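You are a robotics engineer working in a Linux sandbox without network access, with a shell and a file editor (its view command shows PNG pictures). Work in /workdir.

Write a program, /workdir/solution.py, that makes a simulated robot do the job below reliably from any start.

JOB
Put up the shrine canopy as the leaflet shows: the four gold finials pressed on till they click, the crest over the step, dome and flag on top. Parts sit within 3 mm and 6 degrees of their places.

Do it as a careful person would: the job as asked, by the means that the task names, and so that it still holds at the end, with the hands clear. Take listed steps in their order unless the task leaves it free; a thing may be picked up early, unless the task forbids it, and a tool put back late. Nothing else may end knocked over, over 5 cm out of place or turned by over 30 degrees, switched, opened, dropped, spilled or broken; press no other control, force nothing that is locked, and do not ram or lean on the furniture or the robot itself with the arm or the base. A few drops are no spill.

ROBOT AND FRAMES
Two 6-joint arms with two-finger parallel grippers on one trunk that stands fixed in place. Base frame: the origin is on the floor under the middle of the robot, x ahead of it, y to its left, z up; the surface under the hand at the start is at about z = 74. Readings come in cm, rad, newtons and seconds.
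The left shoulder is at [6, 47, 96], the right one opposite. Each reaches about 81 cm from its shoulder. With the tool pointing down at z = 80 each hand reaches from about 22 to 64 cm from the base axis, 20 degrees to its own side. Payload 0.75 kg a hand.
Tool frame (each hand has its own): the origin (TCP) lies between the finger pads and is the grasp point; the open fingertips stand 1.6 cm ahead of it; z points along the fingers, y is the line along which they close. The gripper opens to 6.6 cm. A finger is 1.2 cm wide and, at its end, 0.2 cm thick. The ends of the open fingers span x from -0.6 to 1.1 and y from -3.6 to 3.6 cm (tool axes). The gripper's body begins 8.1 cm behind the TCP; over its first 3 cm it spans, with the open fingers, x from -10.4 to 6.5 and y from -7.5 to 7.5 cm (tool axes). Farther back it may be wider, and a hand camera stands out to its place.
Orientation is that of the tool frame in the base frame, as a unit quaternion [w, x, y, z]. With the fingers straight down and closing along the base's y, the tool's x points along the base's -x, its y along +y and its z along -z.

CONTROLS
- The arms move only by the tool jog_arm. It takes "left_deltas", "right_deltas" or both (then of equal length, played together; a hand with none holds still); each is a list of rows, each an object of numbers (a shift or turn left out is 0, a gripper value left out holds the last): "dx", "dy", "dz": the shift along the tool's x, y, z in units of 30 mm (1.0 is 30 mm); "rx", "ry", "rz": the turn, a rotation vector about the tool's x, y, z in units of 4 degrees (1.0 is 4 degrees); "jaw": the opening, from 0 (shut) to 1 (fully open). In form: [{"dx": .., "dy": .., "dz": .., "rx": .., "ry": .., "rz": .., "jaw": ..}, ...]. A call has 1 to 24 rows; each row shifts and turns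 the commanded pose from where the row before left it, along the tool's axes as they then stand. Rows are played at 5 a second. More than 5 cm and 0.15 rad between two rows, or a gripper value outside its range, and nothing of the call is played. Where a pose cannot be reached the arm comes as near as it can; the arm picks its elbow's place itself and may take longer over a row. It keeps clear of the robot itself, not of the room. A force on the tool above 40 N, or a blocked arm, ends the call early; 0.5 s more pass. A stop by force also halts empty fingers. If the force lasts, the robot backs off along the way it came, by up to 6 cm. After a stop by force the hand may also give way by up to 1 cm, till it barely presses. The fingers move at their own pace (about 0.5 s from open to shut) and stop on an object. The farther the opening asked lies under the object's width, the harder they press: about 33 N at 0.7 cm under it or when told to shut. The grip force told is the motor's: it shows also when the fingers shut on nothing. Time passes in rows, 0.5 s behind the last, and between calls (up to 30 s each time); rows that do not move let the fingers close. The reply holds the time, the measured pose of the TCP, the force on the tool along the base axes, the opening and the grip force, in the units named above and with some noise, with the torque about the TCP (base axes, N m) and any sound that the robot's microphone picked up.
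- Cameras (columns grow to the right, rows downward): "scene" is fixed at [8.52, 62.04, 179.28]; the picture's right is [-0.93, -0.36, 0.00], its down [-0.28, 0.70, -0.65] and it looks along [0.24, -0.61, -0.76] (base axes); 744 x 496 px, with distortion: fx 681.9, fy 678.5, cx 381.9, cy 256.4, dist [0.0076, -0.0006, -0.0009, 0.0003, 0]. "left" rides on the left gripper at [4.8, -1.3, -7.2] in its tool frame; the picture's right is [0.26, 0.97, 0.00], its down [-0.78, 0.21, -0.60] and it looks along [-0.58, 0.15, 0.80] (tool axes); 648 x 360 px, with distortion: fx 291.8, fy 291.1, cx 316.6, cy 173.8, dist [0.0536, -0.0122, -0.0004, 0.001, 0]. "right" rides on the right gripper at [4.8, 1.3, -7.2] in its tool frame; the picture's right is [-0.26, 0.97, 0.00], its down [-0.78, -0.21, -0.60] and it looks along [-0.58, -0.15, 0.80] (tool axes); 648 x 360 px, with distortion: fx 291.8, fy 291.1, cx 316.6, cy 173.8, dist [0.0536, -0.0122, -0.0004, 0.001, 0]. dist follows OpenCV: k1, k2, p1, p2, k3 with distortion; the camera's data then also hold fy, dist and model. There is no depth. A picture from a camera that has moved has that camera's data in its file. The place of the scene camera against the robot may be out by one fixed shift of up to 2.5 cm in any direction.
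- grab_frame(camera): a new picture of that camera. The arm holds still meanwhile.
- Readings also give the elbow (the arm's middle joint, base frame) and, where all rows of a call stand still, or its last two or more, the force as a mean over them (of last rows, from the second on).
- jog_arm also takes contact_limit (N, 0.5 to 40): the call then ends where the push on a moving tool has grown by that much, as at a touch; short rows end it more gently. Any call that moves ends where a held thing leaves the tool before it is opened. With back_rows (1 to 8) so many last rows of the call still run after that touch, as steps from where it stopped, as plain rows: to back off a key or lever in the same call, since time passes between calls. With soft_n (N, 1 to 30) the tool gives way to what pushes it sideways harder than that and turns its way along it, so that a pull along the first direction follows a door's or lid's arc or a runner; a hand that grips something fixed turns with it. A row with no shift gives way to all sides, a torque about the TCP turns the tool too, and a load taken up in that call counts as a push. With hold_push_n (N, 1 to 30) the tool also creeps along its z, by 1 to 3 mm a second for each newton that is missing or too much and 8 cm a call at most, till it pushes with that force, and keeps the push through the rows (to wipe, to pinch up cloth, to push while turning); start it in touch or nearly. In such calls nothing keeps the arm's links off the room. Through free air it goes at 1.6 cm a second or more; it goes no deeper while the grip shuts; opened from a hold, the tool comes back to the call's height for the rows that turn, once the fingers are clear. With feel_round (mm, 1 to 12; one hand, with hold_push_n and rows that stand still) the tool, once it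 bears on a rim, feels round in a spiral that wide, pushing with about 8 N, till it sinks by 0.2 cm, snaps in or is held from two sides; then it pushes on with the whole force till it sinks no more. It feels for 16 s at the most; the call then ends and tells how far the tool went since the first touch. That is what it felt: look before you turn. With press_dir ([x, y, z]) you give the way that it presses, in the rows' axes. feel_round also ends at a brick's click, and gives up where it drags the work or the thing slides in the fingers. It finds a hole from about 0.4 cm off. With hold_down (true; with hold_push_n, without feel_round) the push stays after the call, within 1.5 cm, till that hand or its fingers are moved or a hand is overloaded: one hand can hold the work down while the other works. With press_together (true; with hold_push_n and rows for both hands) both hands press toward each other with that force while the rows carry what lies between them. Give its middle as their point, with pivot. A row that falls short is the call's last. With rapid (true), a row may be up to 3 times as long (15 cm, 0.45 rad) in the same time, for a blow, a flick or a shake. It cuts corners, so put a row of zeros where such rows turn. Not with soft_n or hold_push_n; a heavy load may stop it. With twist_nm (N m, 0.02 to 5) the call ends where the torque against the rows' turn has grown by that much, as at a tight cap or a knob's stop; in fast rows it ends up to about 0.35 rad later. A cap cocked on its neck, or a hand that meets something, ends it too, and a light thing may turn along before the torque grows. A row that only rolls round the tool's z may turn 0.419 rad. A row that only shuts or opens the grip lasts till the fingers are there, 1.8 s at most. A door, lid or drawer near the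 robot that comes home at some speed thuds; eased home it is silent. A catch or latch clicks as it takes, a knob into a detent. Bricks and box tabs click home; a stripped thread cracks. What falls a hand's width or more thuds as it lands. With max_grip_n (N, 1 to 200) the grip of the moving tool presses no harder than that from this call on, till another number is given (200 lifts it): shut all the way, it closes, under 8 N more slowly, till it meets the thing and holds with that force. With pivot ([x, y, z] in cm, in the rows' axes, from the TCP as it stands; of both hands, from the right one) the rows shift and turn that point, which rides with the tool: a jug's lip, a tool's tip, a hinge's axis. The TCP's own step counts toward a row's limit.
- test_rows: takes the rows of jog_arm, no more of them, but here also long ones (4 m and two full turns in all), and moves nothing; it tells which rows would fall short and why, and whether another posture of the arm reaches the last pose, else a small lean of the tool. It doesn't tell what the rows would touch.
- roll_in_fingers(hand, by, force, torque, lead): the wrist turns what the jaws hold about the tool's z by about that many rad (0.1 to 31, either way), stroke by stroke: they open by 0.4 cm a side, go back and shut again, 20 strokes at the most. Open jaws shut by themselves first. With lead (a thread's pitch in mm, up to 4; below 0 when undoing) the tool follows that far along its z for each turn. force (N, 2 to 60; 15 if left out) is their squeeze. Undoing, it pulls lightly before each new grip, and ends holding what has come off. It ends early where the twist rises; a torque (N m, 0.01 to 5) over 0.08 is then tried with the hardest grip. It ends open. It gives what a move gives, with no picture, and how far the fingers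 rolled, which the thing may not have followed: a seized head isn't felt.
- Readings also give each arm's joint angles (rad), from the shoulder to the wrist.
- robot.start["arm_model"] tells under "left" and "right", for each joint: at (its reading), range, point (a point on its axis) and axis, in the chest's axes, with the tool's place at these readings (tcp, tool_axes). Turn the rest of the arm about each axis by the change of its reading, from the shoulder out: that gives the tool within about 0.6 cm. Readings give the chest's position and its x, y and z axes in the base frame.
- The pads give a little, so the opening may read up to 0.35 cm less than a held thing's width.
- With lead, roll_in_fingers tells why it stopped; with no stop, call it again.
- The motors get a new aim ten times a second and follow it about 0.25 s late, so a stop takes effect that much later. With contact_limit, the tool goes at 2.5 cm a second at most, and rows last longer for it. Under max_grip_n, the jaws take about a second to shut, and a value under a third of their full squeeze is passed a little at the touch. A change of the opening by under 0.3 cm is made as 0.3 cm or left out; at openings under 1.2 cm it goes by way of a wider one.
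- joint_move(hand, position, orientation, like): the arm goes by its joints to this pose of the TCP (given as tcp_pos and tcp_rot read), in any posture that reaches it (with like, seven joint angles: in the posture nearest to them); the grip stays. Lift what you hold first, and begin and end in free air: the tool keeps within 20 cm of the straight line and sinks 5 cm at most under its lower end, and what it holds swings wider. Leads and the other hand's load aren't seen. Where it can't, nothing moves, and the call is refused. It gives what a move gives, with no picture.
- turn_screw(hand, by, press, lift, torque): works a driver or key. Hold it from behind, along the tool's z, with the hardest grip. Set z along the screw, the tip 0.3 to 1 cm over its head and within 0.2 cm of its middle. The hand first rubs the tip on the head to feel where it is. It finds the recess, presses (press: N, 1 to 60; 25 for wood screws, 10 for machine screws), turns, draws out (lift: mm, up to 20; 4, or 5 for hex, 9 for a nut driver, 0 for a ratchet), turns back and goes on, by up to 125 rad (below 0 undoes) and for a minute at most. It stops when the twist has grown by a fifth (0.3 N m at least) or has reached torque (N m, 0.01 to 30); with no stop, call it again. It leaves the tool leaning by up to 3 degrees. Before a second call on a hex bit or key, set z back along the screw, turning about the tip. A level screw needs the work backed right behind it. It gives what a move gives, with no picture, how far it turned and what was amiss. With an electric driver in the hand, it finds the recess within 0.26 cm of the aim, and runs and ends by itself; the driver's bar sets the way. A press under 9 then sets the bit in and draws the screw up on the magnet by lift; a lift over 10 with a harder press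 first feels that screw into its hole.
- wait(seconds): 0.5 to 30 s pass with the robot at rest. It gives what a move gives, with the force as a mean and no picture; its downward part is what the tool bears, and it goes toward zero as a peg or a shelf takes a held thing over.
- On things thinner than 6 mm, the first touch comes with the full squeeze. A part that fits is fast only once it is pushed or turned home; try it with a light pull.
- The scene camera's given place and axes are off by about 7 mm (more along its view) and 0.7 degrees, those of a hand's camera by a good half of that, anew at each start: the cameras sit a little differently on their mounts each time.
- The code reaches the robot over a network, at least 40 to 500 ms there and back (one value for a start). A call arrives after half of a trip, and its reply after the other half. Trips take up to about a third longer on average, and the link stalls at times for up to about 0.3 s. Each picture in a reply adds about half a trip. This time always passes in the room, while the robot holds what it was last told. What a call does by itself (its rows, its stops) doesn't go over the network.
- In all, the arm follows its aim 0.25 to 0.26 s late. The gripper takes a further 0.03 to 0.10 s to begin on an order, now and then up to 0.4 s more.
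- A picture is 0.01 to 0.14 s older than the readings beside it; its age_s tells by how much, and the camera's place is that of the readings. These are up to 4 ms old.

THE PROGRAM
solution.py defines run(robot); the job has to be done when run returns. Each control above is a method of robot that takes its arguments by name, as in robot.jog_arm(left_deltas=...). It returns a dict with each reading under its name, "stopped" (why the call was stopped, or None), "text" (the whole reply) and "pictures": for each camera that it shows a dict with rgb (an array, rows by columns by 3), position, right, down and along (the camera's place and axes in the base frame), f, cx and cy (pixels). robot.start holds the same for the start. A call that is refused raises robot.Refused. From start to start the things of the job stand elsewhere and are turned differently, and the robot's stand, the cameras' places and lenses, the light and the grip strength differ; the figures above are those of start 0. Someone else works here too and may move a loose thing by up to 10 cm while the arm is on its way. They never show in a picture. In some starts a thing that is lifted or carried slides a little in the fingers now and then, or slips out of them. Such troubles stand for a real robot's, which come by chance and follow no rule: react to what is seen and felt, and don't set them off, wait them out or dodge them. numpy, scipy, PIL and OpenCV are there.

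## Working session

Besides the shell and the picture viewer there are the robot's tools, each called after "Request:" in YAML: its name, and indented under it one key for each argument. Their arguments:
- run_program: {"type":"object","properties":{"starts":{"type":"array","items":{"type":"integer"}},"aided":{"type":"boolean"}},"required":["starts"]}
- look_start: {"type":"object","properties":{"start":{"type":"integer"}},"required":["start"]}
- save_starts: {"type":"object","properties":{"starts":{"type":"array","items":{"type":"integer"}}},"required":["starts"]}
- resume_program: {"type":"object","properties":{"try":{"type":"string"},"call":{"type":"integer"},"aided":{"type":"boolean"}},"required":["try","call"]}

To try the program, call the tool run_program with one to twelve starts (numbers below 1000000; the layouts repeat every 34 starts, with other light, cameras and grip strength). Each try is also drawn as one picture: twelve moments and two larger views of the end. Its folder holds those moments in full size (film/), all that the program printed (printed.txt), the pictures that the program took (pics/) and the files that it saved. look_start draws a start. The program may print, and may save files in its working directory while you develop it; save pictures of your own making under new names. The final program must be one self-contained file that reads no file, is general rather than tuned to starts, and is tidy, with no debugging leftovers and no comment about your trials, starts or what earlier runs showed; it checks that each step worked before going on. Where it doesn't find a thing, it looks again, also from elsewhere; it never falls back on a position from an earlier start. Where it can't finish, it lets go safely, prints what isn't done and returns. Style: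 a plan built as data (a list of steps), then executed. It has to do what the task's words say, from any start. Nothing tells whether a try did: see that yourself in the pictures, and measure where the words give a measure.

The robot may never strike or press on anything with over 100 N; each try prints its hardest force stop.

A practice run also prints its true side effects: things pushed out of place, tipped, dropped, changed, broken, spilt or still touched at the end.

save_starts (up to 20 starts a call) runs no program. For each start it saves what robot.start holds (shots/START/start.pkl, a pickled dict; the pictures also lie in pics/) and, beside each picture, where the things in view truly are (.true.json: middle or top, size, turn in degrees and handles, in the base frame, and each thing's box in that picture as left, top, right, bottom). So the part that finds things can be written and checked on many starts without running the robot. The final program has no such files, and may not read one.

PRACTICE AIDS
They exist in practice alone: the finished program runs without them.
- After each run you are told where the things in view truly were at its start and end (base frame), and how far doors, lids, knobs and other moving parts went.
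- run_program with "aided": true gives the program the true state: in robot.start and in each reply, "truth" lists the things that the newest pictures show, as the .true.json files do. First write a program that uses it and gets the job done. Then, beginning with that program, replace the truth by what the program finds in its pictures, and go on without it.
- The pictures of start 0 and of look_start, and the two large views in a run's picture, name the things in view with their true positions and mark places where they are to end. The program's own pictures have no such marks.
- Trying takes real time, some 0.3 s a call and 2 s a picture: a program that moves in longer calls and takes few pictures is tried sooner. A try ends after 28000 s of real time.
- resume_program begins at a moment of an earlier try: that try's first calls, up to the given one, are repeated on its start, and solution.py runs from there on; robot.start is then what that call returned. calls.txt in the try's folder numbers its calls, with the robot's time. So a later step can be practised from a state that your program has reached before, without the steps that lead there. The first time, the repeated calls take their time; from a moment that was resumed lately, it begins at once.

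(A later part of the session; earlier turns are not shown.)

```bash
cd /workdir && cat src/90_job.py src/95_plan.py
```

```text
# ---------------------------------------------------------------- the job

class Builder(Handler):
    """The steps of the job. A step that is done already does nothing, so the plan can be begun anew."""

    drawn, tray_home = False, None

    def recover(self, trouble):
        """Get the hands clear, and bring the model back in line with the table."""
        world = self.world
        for hand in HANDS:
            if self.held(hand) and world.gap[hand] < EMPTY:
                world.lose(self.held(hand))
        for hand in sorted(HANDS, key=lambda hand: bool(self.held(hand))):
            self.get_clear(hand)
        doubted = self.vouched = trouble.thing if isinstance(trouble, Astray) else None
        if doubted and doubted.parent in HANDS:
            if not self.confirm(doubted):
                self.lay_aside(doubted.parent)
        elif doubted and not doubted.lost:
            for thing in dict.fromkeys((doubted.root, doubted)):
                self.find(thing)
        for thing in world.things:
            if self.surveyed and thing.lost and thing.parent is None:
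                self.find(thing)

    def lay_aside(self, hand, routes=None):
        """Set a part down where neither the plinth nor the shrine will be; the screen goes back into its tray."""
        world, part = self.world, self.held(hand)
        if part.name == "screen":
            self.seat(part, Place(world.named("parts tray"), SCREEN_SLOT, SYMMETRY["screen"]), np.eye(4))
        elif world.named("roof").seat is not None:
            self.set_down(hand, routes, [])
        else:
            self.set_down(hand, routes, [world.named("plinth").pose] if self.drawn else self.plinth_way())

    def free_hands(self):
        for hand in filter(self.held, HANDS):
            self.lay_aside(hand)

    def seating_turn(self, hand, part, place):
        """The turn of the held part under which this hand can seat it best, and the cost."""
        costs = access(hand, part.name, place.needed(self.world, part), place.turns @ inv(part.pose),
                       np.full(len(place.turns), self.width[hand] + 0.1), self.obstacles([part]))
        return place.turns[costs.argmin()], costs.min()

    def take(self, parts, routes):
        """Pick up one of some like parts for a route or, if none allows that, in any way."""
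        for _ in range(5):
            self.free_hands()
            cost, hand, part, *grasp = self.choose(parts, routes)
            if np.isinf(cost) or len(self.failed[hand]) > 1:
                cost, hand, part, *grasp = self.choose(parts, dict.fromkeys(HANDS, grasps_of(part.name).costs))
            if np.isfinite(cost):
                log(part.name, hand, grasp[1], 'cost %.1f' % cost, np.degrees(lean_of(grasps_of(part.name).tools[grasp[1]] @ DOWN)).round(), grasps_of(part.name).tools[grasp[1]][:3, 3])
                with suppress(NoWay):
                    return self.pick(hand, part, *grasp)
            elif part.parent is None:
                self.pull_nearer(part)
        raise NoWay(f"no hand can take the {part.name}")

    def fetch(self, parts, place):
        """Get one of some like parts into a hand that can seat it; returns it and its turn."""
        routes, passes = self.routes(parts[0], place), 0
        for _ in range(10):
            part = next((part for part in parts if part.parent in HANDS), None)
            if part is None:
                strays = [part for part in parts if part.parent is place.base] or [part for part in parts if not part.parent]
                self.take(strays or parts, routes)
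                continue
            hand = part.parent
            spin, cost = self.seating_turn(hand, part, place)
            cost += self.setbacks[hand]
            if cost > 12 and passes < 3 and self.hand_over(hand, part, routes, cost):
                passes += 1
            elif np.isfinite(cost):
                return part, spin
            else:
                self.setbacks[hand] += 3
                routes, passes = self.routes(part, place), 0
                self.lay_aside(hand, routes)
        raise NoWay(f"found no grasp in which the {parts[0].name} can be seated")

    def offset(self, part, place):
        """The twist from a place to a part, under the turn that fits best."""
        off = inv(self.world.pose(place.base) @ place.seat @ place.turns) @ self.world.pose(part)
        return to_twist(off[off[:, 0, 0].argmax()]) * (1, 1, 1, 1, 1, part.name not in TURNED)

    def sits(self, part, place):
        off = self.offset(part, place)
        if part.name == "finial":
            return norm(off[:3] - (0, 0, CLICK)) < 0.45 and norm(off[3:]) < 10 * DEG
        return norm(off[:3]) < 0.28 and norm(off[3:]) < (4 if part.name == "flag" else 5) * DEG

    def bring(self, parts, place):
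        part, spin = self.fetch(parts, place)
        self.seat(part, place, spin)

    def seat(self, part, place, spin):
        """Seat a held part at a place, under a turn, and see that it sits there."""
        world = self.world
        hand, seat = part.parent, place.seat if part.name in TURNED else place.seat @ spin
        seating, snaps = Seating(self, hand, part, place.base, place.seat @ spin), self.snaps
        self.setbacks[hand] += 2
        seating.run()
        self.setbacks.clear()
        if part.name == "finial" and self.snaps == snaps:
            self.press(hand, seating.seated(), PUSHES)
        else:
            self.relax(hand)
        loose = spread(0.08, 0.06 + abs(seating.still_to_go()) / 2 + CLICK * (part.name == "finial"), 2, 4 if part.name == "flag" else 1)
        part.fast = self.snaps > snaps and part.name == "finial"
        world.put(part, seat, place.base, SEATED if part.fast else loose)
        self.let_go(hand)
        self.back_off(hand)
        self.look(hand, OTHER[hand])
        log('   seated', self.offset(part, place) * (1, 1, 1, 57, 57, 57), seen(self, part), true_finial(self, part))
        if not part.fast and (part.name in PLAY or not self.shows(part, 0.6) or not self.sits(part, place)):
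            self.find(part)
        if not self.sits(part, place):
            raise Trouble(f"the {part.name} does not sit in its place")
        self.vouched = None

    def fit(self, name, base, seat):
        """Fill a seat of the shrine, unless a part sits in it already."""
        world, place = self.world, Place(self.world.named(base), seat, SYMMETRY[name])
        parts = [thing for thing in world.things if thing.name == name]
        while not any(part.seat is seat for part in parts):
            part = next((part for part in parts if part.parent not in HANDS and self.sits(part, place)), None)
            if part is None:
                self.bring([part for part in parts if part.seat is None and not part.fast], place)
                continue
            if part.parent is not place.base:
                world.put(part, inv(world.pose(place.base)) @ world.pose(part), place.base, SEATED)
            part.seat = seat

    def press_shoulder(self, part):
        """Press on a finial's shoulder with the finger tips."""
        tools, takes = self.world.pose(part) @ ON_SHOULDER, []
        for hand in HANDS:
            costs = access(hand, part.name, np.eye(4), tools, np.full(len(tools), KNOB), self.obstacles([part]))
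            costs += 15 * lean_of(tools @ DOWN) ** 2 + strain(hand, tools) + self.setbacks[hand]
            takes.append((costs.min(), hand, ON_SHOULDER[costs.argmin()]))
        cost, hand, tool = min(takes, key=lambda take: take[0])
        log('   shoulder', hand, cost, lean_of(tool @ DOWN) * 57)
        if np.isinf(cost):
            raise NoWay("no hand can press on the finial")
        self.setbacks[hand] += 2
        self.park(OTHER[hand])
        self.reach_for(hand, part, shift(0, 0, 0.3) @ tool, KNOB)
        self.jaws(hand, KNOB)
        part.fast = self.press(hand, self.world.pose(part) @ tool, PUSHES)
        self.jaws(hand, opening(KNOB))
        self.back_off(hand)

    def press_home(self, seat):
        """Press a finial that gave no snap again, until it gives one or is seen to be down."""
        part = next(thing for thing in self.world.things if thing.seat is seat)
        place = Place(part.parent, seat, SYMMETRY[part.name])
        for allowed in (0.06, 0.1, 0.14, 0.18):
            if not part.fast:
                self.press_shoulder(part)
                self.world.put(part, seat, place.base, SEATED if part.fast else spread(0.05, CLICK, 2, 1))
            if not part.fast:
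                self.find(part)
                if not self.sits(part, place):
                    raise Trouble("the finial has come off")
                part.fast = self.offset(part, place)[2] < allowed
        if not part.fast:
            raise Trouble("the finial does not snap home")
        part.seat = seat
        self.setbacks.clear()

    def plinth_way(self):
        """Poses of the plinth from where it is to where both arms reach it well, clear of the trays."""
        world, plinth = self.world, self.world.named("plinth")
        trays = Scene(world.placed(world.named(name) for name in BOARDS[:2]))
        goals = shift(max(33.0, world.trays_x() - 11), np.arange(-45, 20), TABLE) @ turn(2, -90 * DEG)
        ways = np.array([[between(plinth.pose, goal, share) for share in np.linspace(0, 1, 8)] for goal in goals])
        room = trays.room(carried(shape_balls(plinth.shape), ways))
        tight = np.maximum(0, np.minimum(0.5, room[:, 0]) - room.min(1)) + np.maximum(0, 1.5 - room[:, -1])
        return ways[(np.abs(goals[:, 1, 3]) + 20 * tight).argmin()]

    def clear_way(self, name, height):
        """Move the dome or the flag if it is in the plinth's way or, after that, would end up behind the shrine."""
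        world, thing = self.world, self.world.named(name)
        if any(other.seat is not None for other in world.things):
            return
        way = self.plinth_way()
        routes = self.routes(thing, Place(None, way[-1] @ shift(0, 0, height), SYMMETRY[name]))
        if thing.parent not in HANDS:
            swept = Scene([(SHAPES["plinth"], pose) for pose in way])
            if (self.route_cost(thing, world.pose(thing), routes, way) < 14 if self.drawn
                    else thing.parent or swept.room(carried(shape_balls(thing.shape), thing.pose)) > 2.5):
                return
        hole = Place(world.named("roof tray"), shift(*DOME_HOLE, TRAY_TOP), SYMMETRY[name])
        if name == "dome" and thing.parent is None and self.choose([thing], self.routes(thing, hole))[0] < 14:
            self.bring([thing], hole)
            return
        if thing.parent not in HANDS:
            self.take([thing], dict.fromkeys(HANDS, grasps_of(name).costs))
        self.lay_aside(thing.parent, routes)

    def draw_plinth(self):
        plinth = self.world.named("plinth")
        goal = self.plinth_way()[-1]
        for _ in range(5):
            if apart_by(plinth.pose, goal) < (4.5 if self.drawn else 1.8):
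                self.drawn = True
                return
            self.free_hands()
            self.draw(plinth, goal, [t for t in self.world.family(plinth) if t.name in ("plinth", "railing", "screen")])
        raise Trouble("the plinth does not come nearer")

    def draw_tray(self, goal):
        tray = self.world.named("parts tray")
        self.free_hands()
        self.draw(tray, goal, [thing for thing in self.world.family(tray) if thing.name == "railing"])

    def reach_screen(self, base, seat):
        """Draw the parts tray towards the left arm until that can take the screen."""
        world, tray, screen = self.world, self.world.named("parts tray"), self.world.named("screen")
        while screen.parent is tray and self.choose([screen], self.routes(screen, Place(world.named(base), seat, SYMMETRY["screen"])))[0] > 12:
            self.tray_home = tray.pose if self.tray_home is None else self.tray_home
            if apart_by(tray.pose, self.tray_home) > 11:
                return
            self.draw_tray(shift(*3.4 * unit(SHOULDER["left"][:2] - world.pose(screen)[:2, 3]), 0) @ tray.pose)

    def return_tray(self):
        tray = self.world.named("parts tray")
        for _ in range(4):
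            if self.tray_home is None or norm((tray.pose - self.tray_home)[:2, 3]) < 3.8:
                self.tray_home = None
                return
            self.draw_tray(between(self.tray_home, tray.pose, 2.5 / apart_by(tray.pose, self.tray_home)))
        raise Trouble("the tray does not go back")

    def inspect(self):
        """Look the shrine over from both sides, and take the hands clear of it."""
        world = self.world
        for hand in HANDS:
            self.park(OTHER[hand])
            self.watch(hand, world.named("flag"), hand, stay=np.inf)
            self.look(hand)
            self.insist(*map(world.named, ("roof", "crest", "dome", "flag")))
        for part in map(world.named, ("crest", "flag")):
            log('   final', part.name, to_twist(inv(part.seat) @ part.pose) * (1, 1, 1, 57, 57, 57))
            if not self.sits(part, Place(part.parent, part.seat, SYMMETRY[part.name])):
                part.seat = None
                raise Trouble(f"the {part.name} has shifted")
        for hand in HANDS:
            self.park(hand)

    def give_up(self):
        """Let go of all that is held, on the table if there is no better place, and take the hands clear."""
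        for hand in HANDS:
            with suppress(Trouble):
                self.get_clear(hand)
                if self.held(hand):
                    self.lay_aside(hand)
            with suppress(Trouble):
                self.get_clear(hand)
                if self.held(hand):
                    self.set_down(hand, None, [])
            with suppress(Trouble):
                self.park(hand)


def on_plinth(x, y, yaw=0):
    return "plinth", shift(x, y, PLINTH_TOP) @ turn(2, yaw * DEG)


def finial_steps(corner, x, y):
    seat = shift(x, y, ROOF_TOP)
    return [(f"{corner} finial", Builder.fit, ("finial", "roof", seat)),
            (f"press the {corner} finial home", Builder.press_home, (seat,))]


ROOF_SEAT = PLINTH_TOP + PILLAR_TOP
CLEAR_WAY = [
    ("get the flag out of the way", Builder.clear_way, ("flag", ROOF_SEAT + HUB_TOP + DOME_TOP)),
    ("get the dome out of the way", Builder.clear_way, ("dome", ROOF_SEAT + HUB_TOP)),
]
PLAN = [
    ("find the parts", Builder.survey, ()),
    *CLEAR_WAY,
    ("draw the plinth within reach", Builder.draw_plinth, ()),
    *CLEAR_WAY,
    ("bring the screen within reach", Builder.reach_screen, on_plinth(0, 5.9)),
    ("back screen", Builder.fit, ("screen", *on_plinth(0, 5.9))),
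    ("put the tray back", Builder.return_tray, ()),
    ("right railing", Builder.fit, ("railing", *on_plinth(7.4, 0, 90))),
    ("left railing", Builder.fit, ("railing", *on_plinth(-7.4, 0, 90))),
    ("back right pillar", Builder.fit, ("pillar", *on_plinth(7.4, 5.9))),
    ("back left pillar", Builder.fit, ("pillar", *on_plinth(-7.4, 5.9))),
    ("front right pillar", Builder.fit, ("pillar", *on_plinth(7.4, -5.9))),
    ("front left pillar", Builder.fit, ("pillar", *on_plinth(-7.4, -5.9))),
    ("roof", Builder.fit, ("roof", "plinth", shift(0, 0, ROOF_SEAT))),
    *finial_steps("back right", 7.4, 5.9),
    *finial_steps("front right", 7.4, -5.9),
    *finial_steps("back left", -7.4, 5.9),
    *finial_steps("front left", -7.4, -5.9),
    ("crest", Builder.fit, ("crest", "roof", shift(0, -6.8, ROOF_TOP))),
    ("dome", Builder.fit, ("dome", "roof", shift(0, 0, HUB_TOP))),
    ("flag", Builder.fit, ("flag", "dome", shift(0, 0, DOME_TOP))),
    ("look the shrine over", Builder.inspect, ()),
]
ATTEMPTS = 8


def run(robot):
    builder, failures, trouble, at = Builder(robot), Counter(), None, 0
    while failures[at] < ATTEMPTS:
        try:
            if trouble:
                builder.recover(trouble)
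            for at, (_, action, arguments) in enumerate(PLAN):
                log_step(builder, at)
                action(builder, *arguments)
            print("The shrine canopy is up.")
            return
        except Trouble as new:
            print(f"{PLAN[at][0]}: {new}")
            log_trouble(builder)
            failures[at] += 1
            trouble = new
    builder.give_up()
    print("Not done:", ", ".join(title for title, _, _ in PLAN[at:]))
```

```bash
cd /workdir && cat src/80_handling.py src/85_seating.py
```

```text
# ---------------------------------------------------------------- handling the parts

GRIPPED = np.array([0.15, 0.08, 0.15, 1.2 * DEG, 2.5 * DEG, 1.2 * DEG])
SLIPPED = np.array([0.1, 0.015, 0.1, 0.3 * DEG, 1.5 * DEG, 0.3 * DEG])
BUMPED = spread(0.06, 0.002, 0.01, 0.3)
EMPTY = 0.15
# A finial is too small for two hands; it passes from one to the other by way of these spots on the roof.
RELAY = shift([-6.2, 6.2], 0, ROOF_TOP)


@dataclass
class Place:
    """A seat on a base, and the turns of a part under which it fits there."""
    base: Thing
    seat: np.ndarray
    turns: np.ndarray

    def needed(self, world, part):
        """How far a hand has to bring a part; the flag drops the last bit."""
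        return world.pose(self.base) @ self.seat @ shift(0, 0, 0.35 * (part.name == "flag"))


class Handler(Scout):
    """Takes parts, passes them from hand to hand, and draws boards over the table."""

    def __init__(self, robot):
        super().__init__(robot)
        self.width, self.setbacks = dict.fromkeys(HANDS, 0.0), Counter()
        self.failed = {hand: [] for hand in HANDS}

    def taking_costs(self, hand, part, pose, more=()):
        """What each grasp costs with a part at a pose; those like one that just failed cost more."""
        grasps = grasps_of(part.name)
        costs = access(hand, part.name, pose, grasps.tools, grasps.widths, self.obstacles([part]) + list(more))
        for tool in self.failed[hand]:
            costs += 4 * np.exp(-norm((pose @ grasps.tools - tool) * (1, 1, 1, 0.1), axis=(1, 2)) ** 2)
        return costs

    def placing_costs(self, hand, part, poses):
        """What it costs, for each grasp, to leave a part in the best of some poses."""
        grasps = grasps_of(part.name)
        costs = [self.taking_costs(hand, part, pose) + strain(hand, pose @ grasps.tools) for pose in poses]
        return grasps.costs + grasps.best_of_kind(np.min(costs, 0))

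    def routes(self, part, place):
        """For each hand and grasp, what it costs to get from there to a place, with two hand-overs at most."""
        poses = [place.needed(self.world, part)]
        direct = {hand: self.placing_costs(hand, part, poses) + self.setbacks[hand] for hand in HANDS}
        if part.name == "finial":
            poses = self.world.pose(place.base) @ RELAY
            return {hand: np.minimum(direct[hand], self.placing_costs(hand, part, poses) + HAND_OVER - 1) for hand in HANDS}
        return with_hand_over(part.name, with_hand_over(part.name, direct))

    def choose(self, parts, routes):
        """The least cost of taking one of some parts on a route, and the hand, part, leaning and grasp for it."""
        takes = []
        for part, hand in product(parts, HANDS):
            for lean, extra in leanings(part):
                costs = extra + self.taking_costs(hand, part, self.world.pose(part) @ lean) + routes[hand]
                takes.append((costs.min(), hand, part, lean, costs.argmin()))
        return min(takes, key=lambda take: take[0])

    def route_cost(self, part, pose, routes, way):
        """The least cost of taking a part from a pose once the shrine stands at the end of the plinth's way."""
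        shrine = [(SHRINE, end) for end in way[-1:]]
        return min((self.taking_costs(hand, part, pose, shrine) + routes[hand]).min() for hand in HANDS)

    def reach_for(self, hand, part, grasp, width):
        """Bring the open fingers round a part, guided by their own camera."""
        world, planned = self.world, self.world.pose(part) @ grasp
        joints, cost = solve(hand, planned)
        joints, apart = solve(hand, planned @ shift(0, 0, -BACK_OFF), joints)
        if np.isinf(cost + apart):
            raise NoWay(f"the {part.name} is out of reach")
        self.jaws(hand, opening(width))
        self.travel(hand, joints)
        for stages in ((BACK_OFF, 2.0), (0,)):
            self.look(hand)
            if norm((world.pose(part) @ grasp - planned)[:3, 3]) > 1.5:
                raise Trouble(f"the {part.name} has moved")
            if stages[0]:
                self.insist(part)
            for back in stages:
                if not self.close_in(hand, world.pose(part) @ grasp, back):
                    raise Astray(part)

    def close_in(self, hand, goal, back):
        """Take the tool to a pose, or so far back from it; tell whether nothing held it off."""
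        goal = goal @ shift(0, 0, -back)
        for move in range(3):
            miss = (inv(self.world.tool(hand)) @ goal)[:3, 3]
            off = norm(miss * (1, 1, 0 if back else 1))
            log('      close', back, move, miss, self.reply[hand + '_contact_force'])
            if move and abs(miss[2]) > 1.2:
                return False
            if off < (0.3 if back == BACK_OFF else 0.13) and abs(miss[2]) < 0.8:
                break
            if move:
                self.nudge(hand, goal[:3, 3] - self.world.tool(hand)[:3, 3])
            else:
                self.glide(hand, goal)
        return True

    def grip(self, hand, part, grasp, width):
        """Shut the fingers; they centre the part and turn it to lie flat between them."""
        world = self.world
        self.jaws(hand, 0)
        self.width[hand] = world.gap[hand]
        if not max(0.05, width - 0.55) < world.gap[hand] < width + 0.35:
            self.jaws(hand, opening(width))
            raise Astray(part)
        off = to_twist(inv(world.tool(hand)) @ world.pose(part) @ grasp)
        return from_twist(off * (1, 0, 1, 0, 1, 0)) @ inv(grasp)

    def pick(self, hand, part, lean, index):
        world, grasps = self.world, grasps_of(part.name)
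        grasp, width, base = grasps.tools[index], grasps.widths[index], part.parent
        self.park(OTHER[hand])
        self.failed[hand].append(world.pose(part) @ grasp)
        self.reach_for(hand, part, lean @ grasp, width + 2 * norm((lean @ grasp - grasp)[:3, 3]))
        world.put(part, self.grip(hand, part, lean @ grasp, width) @ lean, hand, GRIPPED)
        self.lift(hand)
        self.failed = {hand: [] for hand in HANDS}
        if base is not None:
            world.loosen(base.root, 2 * BUMPED)
        self.look(hand)

    def pull_nearer(self, part):
        """Pinch a loose part askew, where no proper grasp reaches it, and pull it towards the shoulder."""
        world, grasps, takes = self.world, grasps_of(part.name), []
        tools = part.pose @ grasps.tools
        tips, widths = shift(apply(tools, [(0, 0, 1.2)])[:, 0]), grasps.widths + 0.7
        for hand, swivel in product(HANDS, (-45, -30, -15, 15, 30, 45)):
            askew = tips @ turn(2, swivel * DEG) @ inv(tips) @ tools
            costs = abs(swivel) / 10 + access(hand, part.name, np.eye(4), askew, widths, self.obstacles([]))
            takes.append((costs.min(), hand, askew[costs.argmin()], widths[costs.argmin()]))
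        cost, hand, tool, width = min(takes, key=lambda take: take[0])
        log('   pull', hand, cost, tool[:3, 3], tool[:3, 2], width)
        if np.isinf(cost):
            raise NoWay(f"no hand can reach the {part.name}")
        self.park(OTHER[hand])
        self.reach_for(hand, part, inv(part.pose) @ tool, width)
        self.jaws(hand, 0)
        step = shift(*5 * unit((SHOULDER[hand] - tool[:3, 3])[:2]), 0)
        self.glide(hand, shift(0, 0, 0.4) @ step @ world.tool(hand))
        self.jaws(hand, opening(width))
        world.put(part, step @ part.pose, None, spread(1.0, 0.2, 5, 20))
        self.back_off(hand)
        self.find(part)

    def let_go(self, hand):
        self.jaws(hand, opening(self.width[hand] + 0.1))

    def lift(self, hand):
        self.glide(hand, shift(0, 0, DEPTH[self.held(hand).name] + LIFT) @ self.world.tool(hand), step=0.6)

    def back_off(self, hand):
        self.glide(hand, self.world.tool(hand) @ shift(0, 0, -BACK_OFF))

    def get_clear(self, hand):
        """Take a hand out of a tight spot: straight up with a part, backwards without."""
        part, gap = self.held(hand), self.world.gap[hand]
        if not part and gap > EMPTY and self.reply[f"{hand}_finger_force"] > 4:
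            self.jaws(hand, opening(gap))
        if self.room(hand).at(self.posture(hand)) < 1.0:
            with suppress(Trouble):
                if part:
                    self.lift(hand)
                else:
                    self.back_off(hand)

    def free_spots(self, part, way):
        """Poses in which a part can rest on the table, off the plinth's way, or a finial on the roof."""
        world = self.world
        rests = np.concatenate([turn(2, RNG.uniform(0, 7, 1500)) @ poses[0] for poses, _ in resting_poses(part.name)])
        left, right = (world.named(name).pose[1, 3] for name in BOARDS[:2])
        spots = RNG.uniform((-17, right - 25, 0), (12, left + 25, 0), (len(rests), 3)) + (world.trays_x(), 0, TABLE)
        taken = Scene(self.obstacles(world.family(part)) + [(SHRINE, pose) for pose in way], hulls=True)
        poses = shift(spots) @ rests
        poses = poses[taken.room(carried(shape_balls(part.shape), poses)) > 2.5]
        if part.name == "finial" and not len(way):
            poses = np.concatenate([world.pose(world.named("roof")) @ spot @ SYMMETRY[part.name] for spot in RELAY] + [poses])
        return poses

    def set_down(self, hand, routes, way):
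        """Lay a held part on a free spot from which, given routes, it can be taken on one."""
        world, part = self.world, self.held(hand)
        poses = shift(0, 0, 0.15) @ self.free_spots(part, way)
        tools = poses @ inv(part.pose)
        costs = access(hand, part.name, np.eye(4), tools, np.full(len(tools), self.width[hand] + 0.1),
                       self.obstacles(world.family(part)))
        log('   spots', len(poses), np.isfinite(costs).sum(), np.sort(costs)[:40:8])
        spots = np.nonzero(costs < costs.min(initial=np.inf) + 4)[0][:40]
        costs = [costs[k] + (self.route_cost(part, poses[k], routes, way) if routes else 0) for k in spots]
        log('   spot costs', np.sort(costs)[::4])
        if not np.isfinite(costs).any():
            raise NoWay(f"there is no spot to lay the {part.name} on")
        tool = tools[spots[np.argmin(costs)]]
        self.park(OTHER[hand])
        self.travel(hand, solve(hand, shift(0, 0, 3) @ tool, solve(hand, tool)[0])[0])
        self.look(hand)
        self.glide(hand, tool)
        self.let_go(hand)
        world.put(part, world.pose(part), None, spread(0.7, 0.3, 8, 8))
        self.back_off(hand)
        self.find(part)

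    def meeting(self, giver, part, grasp):
        """A posture of the giving arm in which the other can come for the part in a grasp."""
        taker, count, front = OTHER[giver], 4000, self.world.trays_x() - 12
        poses = shift(RNG.uniform((front, -20, 88), (front + 16, 20, 112), (count, 3)))
        poses[:, :3, :3] = Rotation.random(count, RNG).as_matrix()
        beside = norm((poses - self.world.named("plinth").pose)[:, :2, 3], axis=1)
        cost, postures = 0.06 * (poses[:, 2, 3] - 88) + 0.15 * np.maximum(0, 16 - beside), {}
        for hand, tool in ((giver, inv(part.pose)), (taker, grasp)):
            joints, awkward = solve(hand, poses @ tool)
            back, apart = solve(hand, poses @ tool @ shift(0, 0, -BACK_OFF), joints)
            cost += awkward + np.where((apart < 0.8) & (back[:, 4] * joints[:, 4] > 0.05), 0, np.inf)
            postures[hand] = np.stack([joints, back], 1)
        cost += 0.1 * np.abs(postures[giver][:, 0] - self.posture(giver)).sum(1)
        rooms = {giver: Room(giver, self.obstacles([part]), self.width[giver], [(part.shape, part.pose)]),
                 taker: Room(taker, self.obstacles([part]), FULL_GAP)}
        for k in np.argsort(cost)[:min(60, np.isfinite(cost).sum())]:
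            arm = Room(taker, [(ARM, links(giver, postures[giver][k, 0])[3])], FULL_GAP)
            if all(rooms[h].at(postures[h][k], 4).min() > 3 for h in HANDS) and arm.at(postures[taker][k]).min() > 2:
                return postures[giver][k, 0]
        return None

    def hand_over(self, giver, part, routes, limit):
        """Pass a part to the other hand if a route from there costs less than a limit; tell whether it did."""
        world, grasps, taker = self.world, grasps_of(part.name), OTHER[giver]
        costs = HAND_OVER + routes[taker] + clash(part.name, inv(part.pose), self.width[giver] + 0.1)
        for index in np.argsort(costs)[:min(12, (costs < limit).sum())]:
            grasp, width = grasps.tools[index], grasps.widths[index]
            posture = self.meeting(giver, part, grasp)
            if posture is not None:
                break
        else:
            return False
        self.park(taker)
        self.travel(giver, posture)
        world.loosen(part, SLIPPED)
        self.look(giver)
        self.watch(taker, part, taker, grasp[:3, 3])
        self.look(taker)
        self.reach_for(taker, part, grasp, width)
        world.put(part, self.grip(taker, part, grasp, width), taker, GRIPPED)
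        self.let_go(giver)
        self.back_off(giver)
        self.look(giver, taker)
        return True

    def handle_for(self, board, goal, handles):
        """The handle, hand and grasp to draw a board with, and how far towards a pose they take it."""
        world = self.world
        for share in (1, 0.6, 0.3):
            end, takes = between(board.pose, goal, share), []
            for handle, hand in product(handles, HANDS):
                grasps, there = grasps_of(handle.name), end @ inv(board.pose) @ world.pose(handle)
                costs = self.taking_costs(hand, handle, world.pose(handle)) + access(
                    hand, handle.name, there, grasps.tools, grasps.widths, self.obstacles(world.family(board)))
                takes.append((costs.min(), handle, hand, costs.argmin(), end))
            cost, *best = min(takes, key=lambda take: take[0])
            if cost < 9:
                return best
        raise NoWay(f"the {board.name} cannot be drawn")

    def draw(self, board, goal, handles):
        """Draw a board over the table towards a pose, holding it by itself or by a part on it."""
        world = self.world
        handle, hand, index, end = self.handle_for(board, goal, handles)
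        grasp, width = grasps_of(handle.name).tools[index], grasps_of(handle.name).widths[index]
        self.park(OTHER[hand])
        tools = np.array([between(board.pose, end, share) for share in (0, 0.5, 1)]) @ inv(board.pose) @ world.pose(handle) @ grasp
        self.watch(OTHER[hand], board, None, work=[tools, tools @ shift(0, 0, -BACK_OFF - 3)])
        self.reach_for(hand, handle, grasp, width)
        self.grip(hand, handle, grasp, width)
        hold, height = inv(board.pose) @ world.tool(hand), world.tool(hand)[2, 3]
        try:
            for _ in range(int(apart_by(board.pose, end) / 2.5) + 2):
                left = apart_by(board.pose, end)
                if left < 0.8:
                    break
                pose = between(board.pose, end, min(1 + 0.4 / left, 3.5 / left))
                tool = pose @ hold
                tool[2, 3] = height + 0.1
                self.glide(hand, tool, step=0.6)
                board.pose = pose
                world.loosen(board, spread(0.4, 0.05, 0.5, 3))
                self.look(hand, OTHER[hand])
                log('   drawn', to_twist(inv(pose) @ board.pose) * (1, 1, 1, 57, 57, 57), to_twist(inv(board.pose @ hold) @ world.tool(hand)) * (1, 1, 1, 57, 57, 57), world.gap[hand], seen(self, board))
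                self.insist(board)
                if world.gap[hand] < self.width[hand] - 0.5:
                    raise Trouble(f"the {board.name} slipped from the fingers")
            self.relax(hand)
            self.jaws(hand, opening(width))
        finally:
            level = shift(*board.pose[:2, 3], TABLE) @ turn(2, heading(board.pose[:, 0]))
            world.put(board, level, None, spread(0.3, 0.03, 0.1, 1.5))
        self.back_off(hand)
        self.look(hand, OTHER[hand])


# ---------------------------------------------------------------- seating a part

# Half the length of a plate's tab, and the tilt at which its first corner goes in.
TABS = {"screen": (5.0, 5 * DEG), "railing": (3.2, 7 * DEG), "crest": (2.0, 9 * DEG)}
# How far a finial stands above its seat until it is pressed home, and the forces for that.
CLICK, PUSHES = 0.18, (13, 17, 21, 25)


class Seating:
    """Brings a held part's tip into its hole, under both cameras, and lowers it."""

    def __init__(self, rig, hand, part, base, seat):
        self.rig, self.world, self.hand, self.part, self.base, self.seat = rig, rig.world, hand, part, base, seat
        self.depth = DEPTH[part.name]
        toward_hand = 1 if inv(part.pose)[0, 3] > 0 else -1
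        for side in (toward_hand, -toward_hand):
            half, self.tilt = side * np.array(TABS.get(part.name, (0, 0)))
            self.tip, self.mouth, self.outward = np.array([half, 0, -self.depth]), seat @ shift(half, 0, 0), np.sign(half)
            self.feet = [(x, y, -self.depth) for x, y in (CORNERS if part.name == "roof" else ((half, 0), (-half, 0)))]
            joints, _ = solve(hand, self.seated())
            self.above, apart = solve(hand, self.tool_for((0, 0, LIFT), self.tilt), joints)
            if apart < 1.5:
                return
        raise NoWay(f"the place of the {part.name} is out of reach")

    def tool_for(self, place, tilt):
        """The tool's pose with the tip at a place against the mouth of the hole."""
        tip = self.world.pose(self.base) @ self.mouth @ shift(place) @ turn(1, tilt)
        return tip @ shift(-self.tip) @ inv(self.part.pose)

    def seated(self):
        return self.tool_for((0, 0, -self.depth), 0)

    def now(self, points):
        return apply(inv(self.world.pose(self.base) @ self.mouth) @ self.world.pose(self.part), points)

    def tip_now(self):
        return self.now([self.tip])[0]

    def still_to_go(self):
        return self.now(self.feet)[:, 2].max() + self.depth

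    def glide(self, place, tilt, step=1.0, push=0):
        self.rig.glide(self.hand, self.tool_for(place, tilt), step, apply(self.part.pose, [self.tip])[0], push)

    def slide(self, place):
        """Take the tip to a place without turning the hand."""
        step = (self.world.pose(self.base) @ self.seat)[:3, :3] @ (place - self.tip_now())
        self.rig.glide(self.hand, shift(step) @ self.world.tool(self.hand), 0.6)

    def measure(self, touched=True):
        if touched:
            self.world.loosen(self.part, SLIPPED)
            self.world.loosen(self.base.root, BUMPED)
        self.rig.look(self.hand, OTHER[self.hand])
        log('   tip', self.tip_now(), 'rot', np.degrees(to_twist(inv(self.world.pose(self.base) @ self.seat) @ self.world.pose(self.part))[3:]), self.rig.reply[self.hand + '_contact_force'], seen(self.rig, self.part), seen(self.rig, self.base), true_finial(self.rig, self.part))
        self.rig.insist(self.base, self.part)
        return self.tip_now()

    def watch(self, stay):
        work = [self.seated(), self.seated() @ shift(0, 0, -BACK_OFF)]
        self.rig.watch(OTHER[self.hand], self.part, self.base, self.tip, stay, work)
        self.measure(False)

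    def approach(self):
        rig, hand = self.rig, self.hand
        rig.park(OTHER[hand])
        rig.travel(hand, self.above)
        self.world.loosen(self.part, SLIPPED)
        rig.look(hand)
        self.watch(0.0)
        if np.isinf(rig.seating_turn(hand, self.part, Place(self.base, self.seat, np.eye(4)[None]))[1]):
            raise Trouble(f"the {self.part.name} has shifted in the fingers")

    def enter(self):
        """Lower the tip over the hole, steering as it goes; tell whether it went in."""
        over, across = np.array([-0.35 * self.outward, 0, 0]), (0.3 if self.outward else 1, 1, 0)
        self.glide(over + (0, 0, 1.2), self.tilt)
        self.measure(False)
        for height in (0.7, 0.35, 0.3):
            miss = self.tip_now() - over
            if norm(miss * across) > 0.07 or miss[2] > 0.6:
                self.slide(over + (0, 0, height))
        for depth in (0.5, 0.6, 0.75):
            self.slide(over - (0, 0, depth))
            tip = self.measure()
            if tip[2] < -0.3 or norm((tip - over) * across) > 0.2 or self.rig.push_on(self.hand) > 10:
                break
        return tip[2] < -0.3

    def level(self):
        """Slide a tab's corner to the end of its slot, then lower the other corner; tell whether it is still in."""
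        for _ in range(3):
            tip = self.tip_now()
            if tip[0] * self.outward > -0.05:
                break
            self.rig.nudge(self.hand, (self.world.pose(self.base) @ self.seat)[:3, 0] * (0.1 * self.outward - tip[0]))
            self.measure()
        self.glide((0.12 * self.outward, 0, np.clip(self.tip_now()[2], -0.6, -0.4)), 0, 0.25)
        return self.measure()[2] < -0.15

    def lower(self):
        """Lower the part step by step, with a light push where it stalls; tell whether it came down."""
        stalls, rest = 0, CLICK if self.part.name == "finial" else 0
        while self.still_to_go() > rest + 0.12 and stalls < 3 and (not stalls or self.rig.push_on(self.hand) < 13):
            before = self.still_to_go()
            self.glide((0, 0, max(rest - 0.12, before - 0.9) - self.depth), 0, 0.4, 3 * stalls)
            self.measure()
            stalls += self.still_to_go() > before - 0.12
        return self.still_to_go() < 0.55

    def run(self):
        self.approach()
        for attempt in range(8):
            if self.enter() and (not self.outward or self.level()) and self.lower():
                return
            self.slide(self.tip_now() * (1, 1, 0) + (0, 0, 1.8))
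            if attempt % 2:
                self.watch(np.inf)
        raise Trouble(f"the {self.part.name} does not go in")
```

```bash
cd /workdir && cat src/60_rig.py src/65_scout.py
```

```text
# ---------------------------------------------------------------- moving the arms

DOWN = np.diag([-1.0, 1.0, -1.0, 1.0])
HOME = {hand: inverse(hand, shift(SHOULDER[hand] + (20, 0, 12)) @ DOWN)[0] for hand in HANDS}
BASES = [(Shape(box(-16, 9, -11, 11, -24, -13, ROBOT, "blank") + box(-6, 6, -6, 6, -13, 6, ROBOT, "blank")),
          shift(SHOULDER[hand])) for hand in HANDS] + [(Shape(box(0, 16.5, -47, 47, TABLE, 89.5, ROBOT, "blank")), np.eye(4))]
MASSES = ((1, 0.55 * UPPER_ARM, 0.8), (2, (0, 0, 12), 0.35), (3, (0, 0, -5), 0.45), (5, (0, 0, 8), 0.8))
COMPLIANCE = np.array([3.6, 3.8, 2.2, 10, 7, 20]) / 1000  # rad per N m
FULL_GAP = 6.6


def friction_band(hand, joints):
    """Middle and half width of the band, beyond its aim, in which each joint comes to rest."""
    frames, torque = links(hand, joints), np.zeros(6)
    for link, centre, mass in MASSES:
        point = apply(frames[link], [centre])[0]
        for k in range(link + 1):
            torque[k] += np.cross(point - frames[k][:3, 3], (0, 0, -0.0981 * mass)) @ frames[k][:3, JOINT_AXES[k]]
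    torque *= MIRROR[hand]
    middle = np.array([0, 2.5, 0, 0, 0, 0]) + torque * (0, 2.9, 1.5, 10, 9, 0)
    half = np.array([2.1, 8.6, 6.0, 2.5, 3.5, 2.0]) + np.abs(torque) * (0, 1.5, 0, 0, 0, 0)
    return middle / 1000, half / 1000


def wind_up(hand, joints, push):
    """How far the aim has to lie beyond each joint for the tool to push straight down with a force."""
    force = -push * forward(hand, joints)[2, :3]
    return COMPLIANCE * (force @ jacobian(hand, joints)[:3]) / 100


def rows_between(start, goal):
    """Rows for jog_arm, none of them longer than one of its units."""
    units = np.repeat([3.0, 4 * DEG], 3)
    count = int(norm(to_twist(inv(start) @ goal) / units)) + 1
    poses = [between(start, goal, k / count) for k in range(count + 1)]
    return [dict(zip(("dx", "dy", "dz", "rx", "ry", "rz"), (to_twist(inv(a) @ b) / units).tolist()))
            for a, b in zip(poses, poses[1:])]


class Rig:
    """The robot's controls, in terms of true poses in the model."""

    def __init__(self, robot):
        self.robot, self.world = robot, World(robot.start)
        self.aim, self.reply = dict(self.world.joints), robot.start
        self.backdrop, self.snaps = shift(52, 0, TABLE), 0
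        self.view, self.sights, self.vouched = None, [], None

    def call(self, control, **arguments):
        try:
            reply = getattr(self.robot, control)(**arguments)
        except self.robot.Refused as refusal:
            raise NoWay(f"{control} was refused: {refusal}") from None
        self.world.read(reply)
        self.reply = reply
        self.snaps += "snap" in str(reply.get("heard"))
        if reply["stopped"] or "out of reach" in reply["text"]:
            self.aim = dict(self.world.joints)
            raise Trouble(reply["stopped"] or "an arm fell short of its aim")

    def posture(self, hand):
        return self.world.joints[hand] + self.world.errors[hand][0]

    def held(self, hand):
        return next((thing for thing in self.world.things if thing.parent == hand), None)

    def obstacles(self, without):
        """All that is in the way but the arms and some things."""
        world = self.world
        return (world.placed([t for t in world.things if t not in without]) + BASES + [(BACKDROP, self.backdrop)]
                + [(UNKNOWN, np.eye(4))] * world.blind())

    def room(self, hand, more=()):
        world, back = self.world, inv(self.world.tool(hand))
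        load = [(shape, back @ pose) for shape, pose in world.placed(world.family(hand))]
        placed = self.obstacles(world.family(hand)) + world.robot_shapes(OTHER[hand]) + list(more)
        return Room(hand, placed, world.gap[hand], load)

    def aims(self, hand, postures):
        """Aims that lead through true postures, each after one that takes up the joints' slack."""
        aims, before, aim = [], self.world.joints[hand], self.aim[hand]
        for joints in np.asarray(postures) - self.world.errors[hand][0]:
            middle, half = friction_band(hand, joints)
            way = np.clip((joints - before) / 0.004, -1, 1)
            lead = way * half - middle + (1 - np.abs(way)) * np.clip(aim - before + middle, -half, half)
            aims.append((before + lead, joints + lead))
            before, aim = joints, joints + lead
        return aims

    def swing(self, hand, aim):
        """Move by the joints. A move that is refused is made in halves, and at last by jogging."""
        tool = forward(hand, aim)
        try:
            self.call("joint_move", hand=hand, position=tool[:3, 3].tolist(), like=np.insert(aim, 2, 0).tolist(),
                      orientation=np.roll(Rotation.from_matrix(tool[:3, :3]).as_quat(), 1).tolist())
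            self.aim[hand] = aim
        except NoWay:
            if np.abs(aim - self.aim[hand]).max() < 0.2:
                self.play(hand, [aim])
            else:
                self.swing(hand, (self.aim[hand] + aim) / 2)
                self.swing(hand, aim)

    def travel(self, hand, goal):
        """Go to a posture on a free path."""
        for posture in self.room(hand).path(self.posture(hand), goal):
            start = self.posture(hand)
            tools = forward(hand, np.array([start, (start + posture) / 2, posture]))[:, :3, 3]
            bulge = tools[1] - (tools[0] + tools[2]) / 2
            parts = 1 + int(max(norm(bulge) / 9, -bulge[2] / 2.5))
            for part in range(1, parts + 1):
                self.swing(hand, self.aims(hand, [start + (posture - start) * part / parts])[0][1])
        self.rest()

    def park(self, hand):
        if np.abs(self.posture(hand) - HOME[hand]).max() > 0.15:
            self.travel(hand, HOME[hand])

    def rest(self):
        self.call("wait", seconds=0.5)

    def play(self, hand, aims, pause=1):
        """Jog through aims, and let the arm come to rest."""
        tools = forward(hand, np.array([self.aim[hand], *aims]))
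        rows = [row for a, b in zip(tools, tools[1:]) for row in rows_between(a, b)] + [{}] * pause
        for first in range(0, len(rows), 24):
            self.call("jog_arm", **{f"{hand}_deltas": rows[first:first + 24]})
        self.aim[hand] = aims[-1]

    def relax(self, hand):
        """Take all push off the tool, and leave it where it is."""
        joints = self.world.joints[hand]
        self.play(hand, [joints - friction_band(hand, joints)[0]])

    def glide(self, hand, goal, step=1.0, pivot=(0, 0, 0), push=0):
        """Take the tool straight to a pose nearby, and push down there; a turn is about a point in its frame."""
        now, lever = self.world.tool(hand), shift(pivot)
        twist = to_twist(inv(now @ lever) @ goal @ lever)
        count = int(max(norm(twist[:3]), norm(twist[3:]) * 20) / step) + 1
        model = inv(now) @ forward(hand, self.posture(hand))
        postures = [self.posture(hand)]
        for share in np.arange(1, count + 1) / count:
            joints, apart = solve(hand, now @ lever @ from_twist(share * twist) @ inv(lever) @ model, postures[-1])
            if apart > 1.2:
                raise Trouble(f"the {hand} arm cannot follow a straight line there")
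            postures.append(joints)
        pairs = self.aims(hand, postures[1:])
        ramp = [pairs[-1][1] + wind_up(hand, postures[-1], force) for force in np.linspace(0, push, 1 + (push + 2) // 3)[1:]]
        self.play(hand, [pairs[0][0]] + [aim for _, aim in pairs] + ramp, 4 if push else 1)

    def push_on(self, hand):
        return self.reply[f"{hand}_contact_force"][2]

    def press(self, hand, goal, pushes):
        """Push down at a pose, harder each time, until a snap is heard; tell whether one was."""
        before = self.snaps
        with suppress(Trouble):
            for push in pushes:
                self.glide(hand, goal, push=push)
                log('      press', push, tail(self.reply), to_twist(inv(goal) @ self.world.tool(hand)) * (1, 1, 1, 57, 57, 57), self.reply[f"{hand}_contact_force"], self.world.gap[hand], true_near(goal))
                if self.snaps > before or self.push_on(hand) > 29 or self.world.tool(hand)[2, 3] < goal[2, 3] - 0.6:
                    break
        self.relax(hand)
        return self.snaps > before

    def nudge(self, hand, step):
        """Shift the aim without turning it, which disturbs the arm least."""
        count = int(norm(step) / 0.4) + 1
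        tools = shift(np.outer(np.arange(1, count + 1) / count, step)) @ forward(hand, self.aim[hand])
        aims, apart = solve(hand, tools, self.aim[hand])
        if apart.max() > 1.2:
            raise Trouble(f"the {hand} arm cannot reach on")
        self.play(hand, aims)

    def jaws(self, hand, gap):
        """Open or shut the fingers; after a stop on the way they are told again."""
        rows = {f"{hand}_deltas": [{"jaw": float(np.clip(gap / FULL_GAP, 0, 1))}, {}]}
        try:
            self.call("jog_arm", **rows)
        except Trouble:
            self.call("jog_arm", **rows)

    def look(self, *hands):
        """Take pictures and fit the model to them."""
        world, self.sights = self.world, []
        for hand in hands:
            self.view = View(hand, world.lens[hand], self.robot.grab_frame(camera=hand)["pictures"][hand]["rgb"])
            seen = world.update(self.view)
            for part in filter(None, map(self.held, HANDS)):
                again = follow_in_grip(world, self.view, part, *world.tally(seen, part))
                if again: log('   followed', part.name, world.tally(seen, part), world.tally(again, part))
                seen.update(again)
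            self.sights.append(seen)

    def shows(self, thing, enough=0.45):
        """Whether the fullest view of the last look bears out the thing's pose; None if it doesn't tell."""
        matched, expected = max((self.world.tally(seen, thing) for seen in self.sights), key=lambda tally: tally[1])
        if expected < 14 or 0.3 <= matched / expected <= enough:
            return None
        return bool(matched > enough * expected)

    def insist(self, *things):
        """Raise if the last look speaks against a thing, unless other views have just vouched for it."""
        for thing in things:
            if thing is not self.vouched and self.shows(thing) is False:
                raise Astray(thing)


# ---------------------------------------------------------------- looking round

class Scout(Rig):
    """Brings the cameras to where they are needed, and finds what is lost."""

    def __init__(self, robot):
        super().__init__(robot)
        self.visited, self.surveyed = {hand: [self.posture(hand)] for hand in HANDS}, False

    def viewpoints(self, hand, target, distances, steepness=-1.0, work=()):
        """Postures that show a point from different sides, and how awkward each is.

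        They leave room for the other arm to bring its tool to the poses in work.
        """
        mount = self.world.mount(hand)
        turns = np.array([turn(2, way * DEG) @ turn(1, -tilt * DEG) @ DOWN @ turn(2, roll * DEG) for way, tilt, roll
                          in product(range(0, 360, 20), range(0, 106, 15), (-90, -45, 0, 45, 90, 160, 200))])
        tools = np.concatenate([shift(target) @ turns @ shift(-apply(mount, [(0, -0.15 * d, d)])[0]) for d in distances])
        sight = (tools @ mount)[:, :3, 3] - target
        joints, cost = solve(hand, tools)
        cost += 0.15 * np.abs(joints - self.posture(hand)).sum(1) + 5 * (joints[:, 2] < STRETCHED + 0.1)
        cost += np.where(unit(sight)[:, 2] > steepness, 0, np.inf)
        order = np.argsort(cost)[:min(400, np.isfinite(cost).sum())]
        if len(order):
            other = [shape for joints in solve(OTHER[hand], np.reshape(work, (-1, 4, 4)))[0]
                     for shape in arm_shapes(links(OTHER[hand], joints), FULL_GAP)]
            order = order[self.room(hand, other).at(joints[order]) > 2.4]
        cells = np.c_[heading(sight) // 0.7, unit(sight)[:, 2] // 0.3, norm(sight, axis=1) // 7][order]
        best = order[np.sort(np.unique(cells, axis=0, return_index=True)[1])]
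        return joints[best], cost[best]

    def go_to_best(self, hand, postures, costs):
        for k in np.argsort(costs)[:3]:
            with suppress(NoWay):
                if norm(postures[k] - self.posture(hand)) > 0.01:
                    self.travel(hand, postures[k])
                return

    def watch(self, hand, thing, other, point=(0, 0, 0), stay=0.0, work=()):
        """Bring a camera to where it tells most about a point of a thing against another frame."""
        world = self.world
        target = apply(world.pose(thing), [(np.array(point) + thing.shape.middle) / 2])[0]
        postures, costs = self.viewpoints(hand, target, (16, 23, 32, 45), work=work)
        postures, costs = np.vstack([self.posture(hand), postures[:24]]), np.r_[stay, costs[:24] + 1]
        kept = world.snapshot()
        world.loosen(thing, spread(0.2, 0.2, 2, 2))
        weights = (1, 1, 0.5, 3, 3, 0 if thing.name in TURNED else 4)
        doubts = [norm(world.foresee(hand, joints, thing, other, point) * weights) for joints in postures]
        world.restore(kept)
        self.go_to_best(hand, postures, np.log(doubts) + 0.06 * costs)

    def scan(self, hand, target, distance):
        """Look down on a point from a posture unlike the former ones, and seek there what is lost."""
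        world = self.world
        self.park(OTHER[hand])
        postures, costs = self.viewpoints(hand, np.r_[target, TABLE], (distance, 1.25 * distance), 0.6)
        novelty = norm(postures[:, None] - self.visited[hand], axis=2).min(1)
        self.go_to_best(hand, postures, 0.5 * costs - np.minimum(novelty, 1.2))
        self.visited[hand].append(self.posture(hand))
        self.look(hand)
        for thing in world.things:
            if thing.parent is None and thing.lost and (thing.name in BOARDS or not world.blind()):
                locate(world, self.view, thing)

    def nearest_hand(self, point):
        free = [hand for hand in HANDS if not self.held(hand)]
        return min(free, key=lambda hand: norm(SHOULDER[hand][:2] - point[:2]))

    def relocate(self, thing):
        """Take another pose for a thing if that suits the last picture clearly better; tell whether one did."""
        world, seen = self.world, {}
        before, tally = world.snapshot(), world.tally(self.sights[-1], thing)
        if thing.parent is None and thing.name not in BOARDS:
            world.put(thing, NOWHERE, None, SEATED)
            seen = locate(world, self.view, thing, max(20, 1.2 * worth_of(*tally) + 12))
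            if not seen:
                world.restore(before)
        elif thing.name in PLAY and thing.parent not in HANDS:
            poses, sigma = PLAY[thing.name]
            seen = try_poses(world, self.view, thing, thing.pose @ poses, sigma, clearly_better(*tally))
        if seen: log('   relocated', thing.name, tally, world.tally(seen, thing), world.pose(thing)[:3, 3], lean_of(thing.pose) * 57)
        self.sights[-1].update(seen)
        return bool(seen)

    def confirm(self, thing):
        """Look at a thing from other sides; tell whether it is where the model has it."""
        hand, votes = self.nearest_hand(self.world.pose(thing)[:, 3]), []
        self.park(OTHER[hand])
        while len(votes) < 4 and votes.count(True) < 2 and votes.count(False) < 2:
            self.watch(hand, thing, hand, stay=np.inf)
            self.look(hand)
            votes = [None] * (len(votes) + 1) if self.relocate(thing) else votes + [self.shows(thing)]
        log('   confirm', thing.name, votes)
        return votes.count(True) >= max(1, votes.count(False))

    def find(self, thing):
        """Make sure of a thing; if need be search the table for it, first where it was last."""
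        world, misses = self.world, 0
        while thing.lost or not self.confirm(thing):
            if not thing.lost:
                near = thing.last_seen
                world.lose(thing)
                thing.last_seen = near if misses else thing.last_seen
            middle = 46 if world.blind() else world.trays_x()
            targets = [np.array([middle + x, y]) for x in (-12, 10) for y in (-20, -45, 5, -65, 30)]
            if thing.last_seen is not None:
                targets = [thing.last_seen] * 3 + sorted(targets, key=lambda target: norm(target - thing.last_seen))
            if misses >= 2 * len(targets):
                raise Trouble(f"the {thing.name} is nowhere to be seen")
            target, misses = targets[misses % len(targets)], misses + 1
            self.scan(self.nearest_hand(target), target, 30)

    def survey(self):
        """Find all things; the views from many postures also tell the errors of the arms."""
        world = self.world
        if self.surveyed:
            return
        for hand in HANDS:
            self.park(hand)
        for hand, y in (("left", 25), ("left", 0), ("right", -20), ("right", -45)):
            self.scan(hand, (46, y), 42)
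        for name in BOARDS:
            if world.named(name).lost:
                self.find(world.named(name))
        self.backdrop = shift(world.trays_x() + 17, 0, TABLE)
        for hand, tray in zip(HANDS[::-1], BOARDS[1::-1]):
            for name in (tray, "plinth") * 3:
                self.scan(hand, world.named(name).pose[:2, 3] - RNG.uniform((0, -5), (12, 5)), 28)
                self.relocate(world.named(name))
                if self.shows(world.named(name)) is False:
                    self.find(world.named(name))
        for name in ("flag", "dome"):
            self.find(world.named(name))
            self.backdrop[0, 3] = max(self.backdrop[0, 3], world.named(name).pose[0, 3] + 8)
        self.surveyed = True
```

```bash
cd /workdir && grep -n "" runs/031_start2/log.txt | sed -n '/crest/,$p' | awk -F: '{print}' | grep -n -i "STEP\|crest" | head -40; cat runs/031_start2/printed.txt | tail -20
```

```text
1:223: 692 == crest t 964.0 cpu 158
2:224: 692 crest right 10 cost 0.9 15.0 [ 0.1  -0.    2.29]
8:230: 715    followed crest [21 40] [33 43]
22:244: 762    followed crest [25 47] [38 50]
24:246: 765    followed crest [26 48] [39 48]
50:272: 857 !! TROUBLE the crest does not go in | fit bring seat run
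80:302: 952 !! TROUBLE there is no spot to lay the crest on | fit bring fetch lay_aside set_down
104:326:1031 !! TROUBLE there is no spot to lay the crest on | fit bring fetch lay_aside set_down
136:358:1123 !! TROUBLE there is no spot to lay the crest on | fit bring fetch lay_aside set_down
163:385:1208 !! TROUBLE there is no spot to lay the crest on | fit bring fetch lay_aside set_down
184:406:1293    confirm crest [True, True]
230:452:1447    final crest [ 0.01  0.07  0.01 -0.12  0.26  0.12]
crest: the crest does not go in
crest: there is no spot to lay the crest on
crest: there is no spot to lay the crest on
crest: there is no spot to lay the crest on
crest: there is no spot to lay the crest on
The shrine canopy is up.
```

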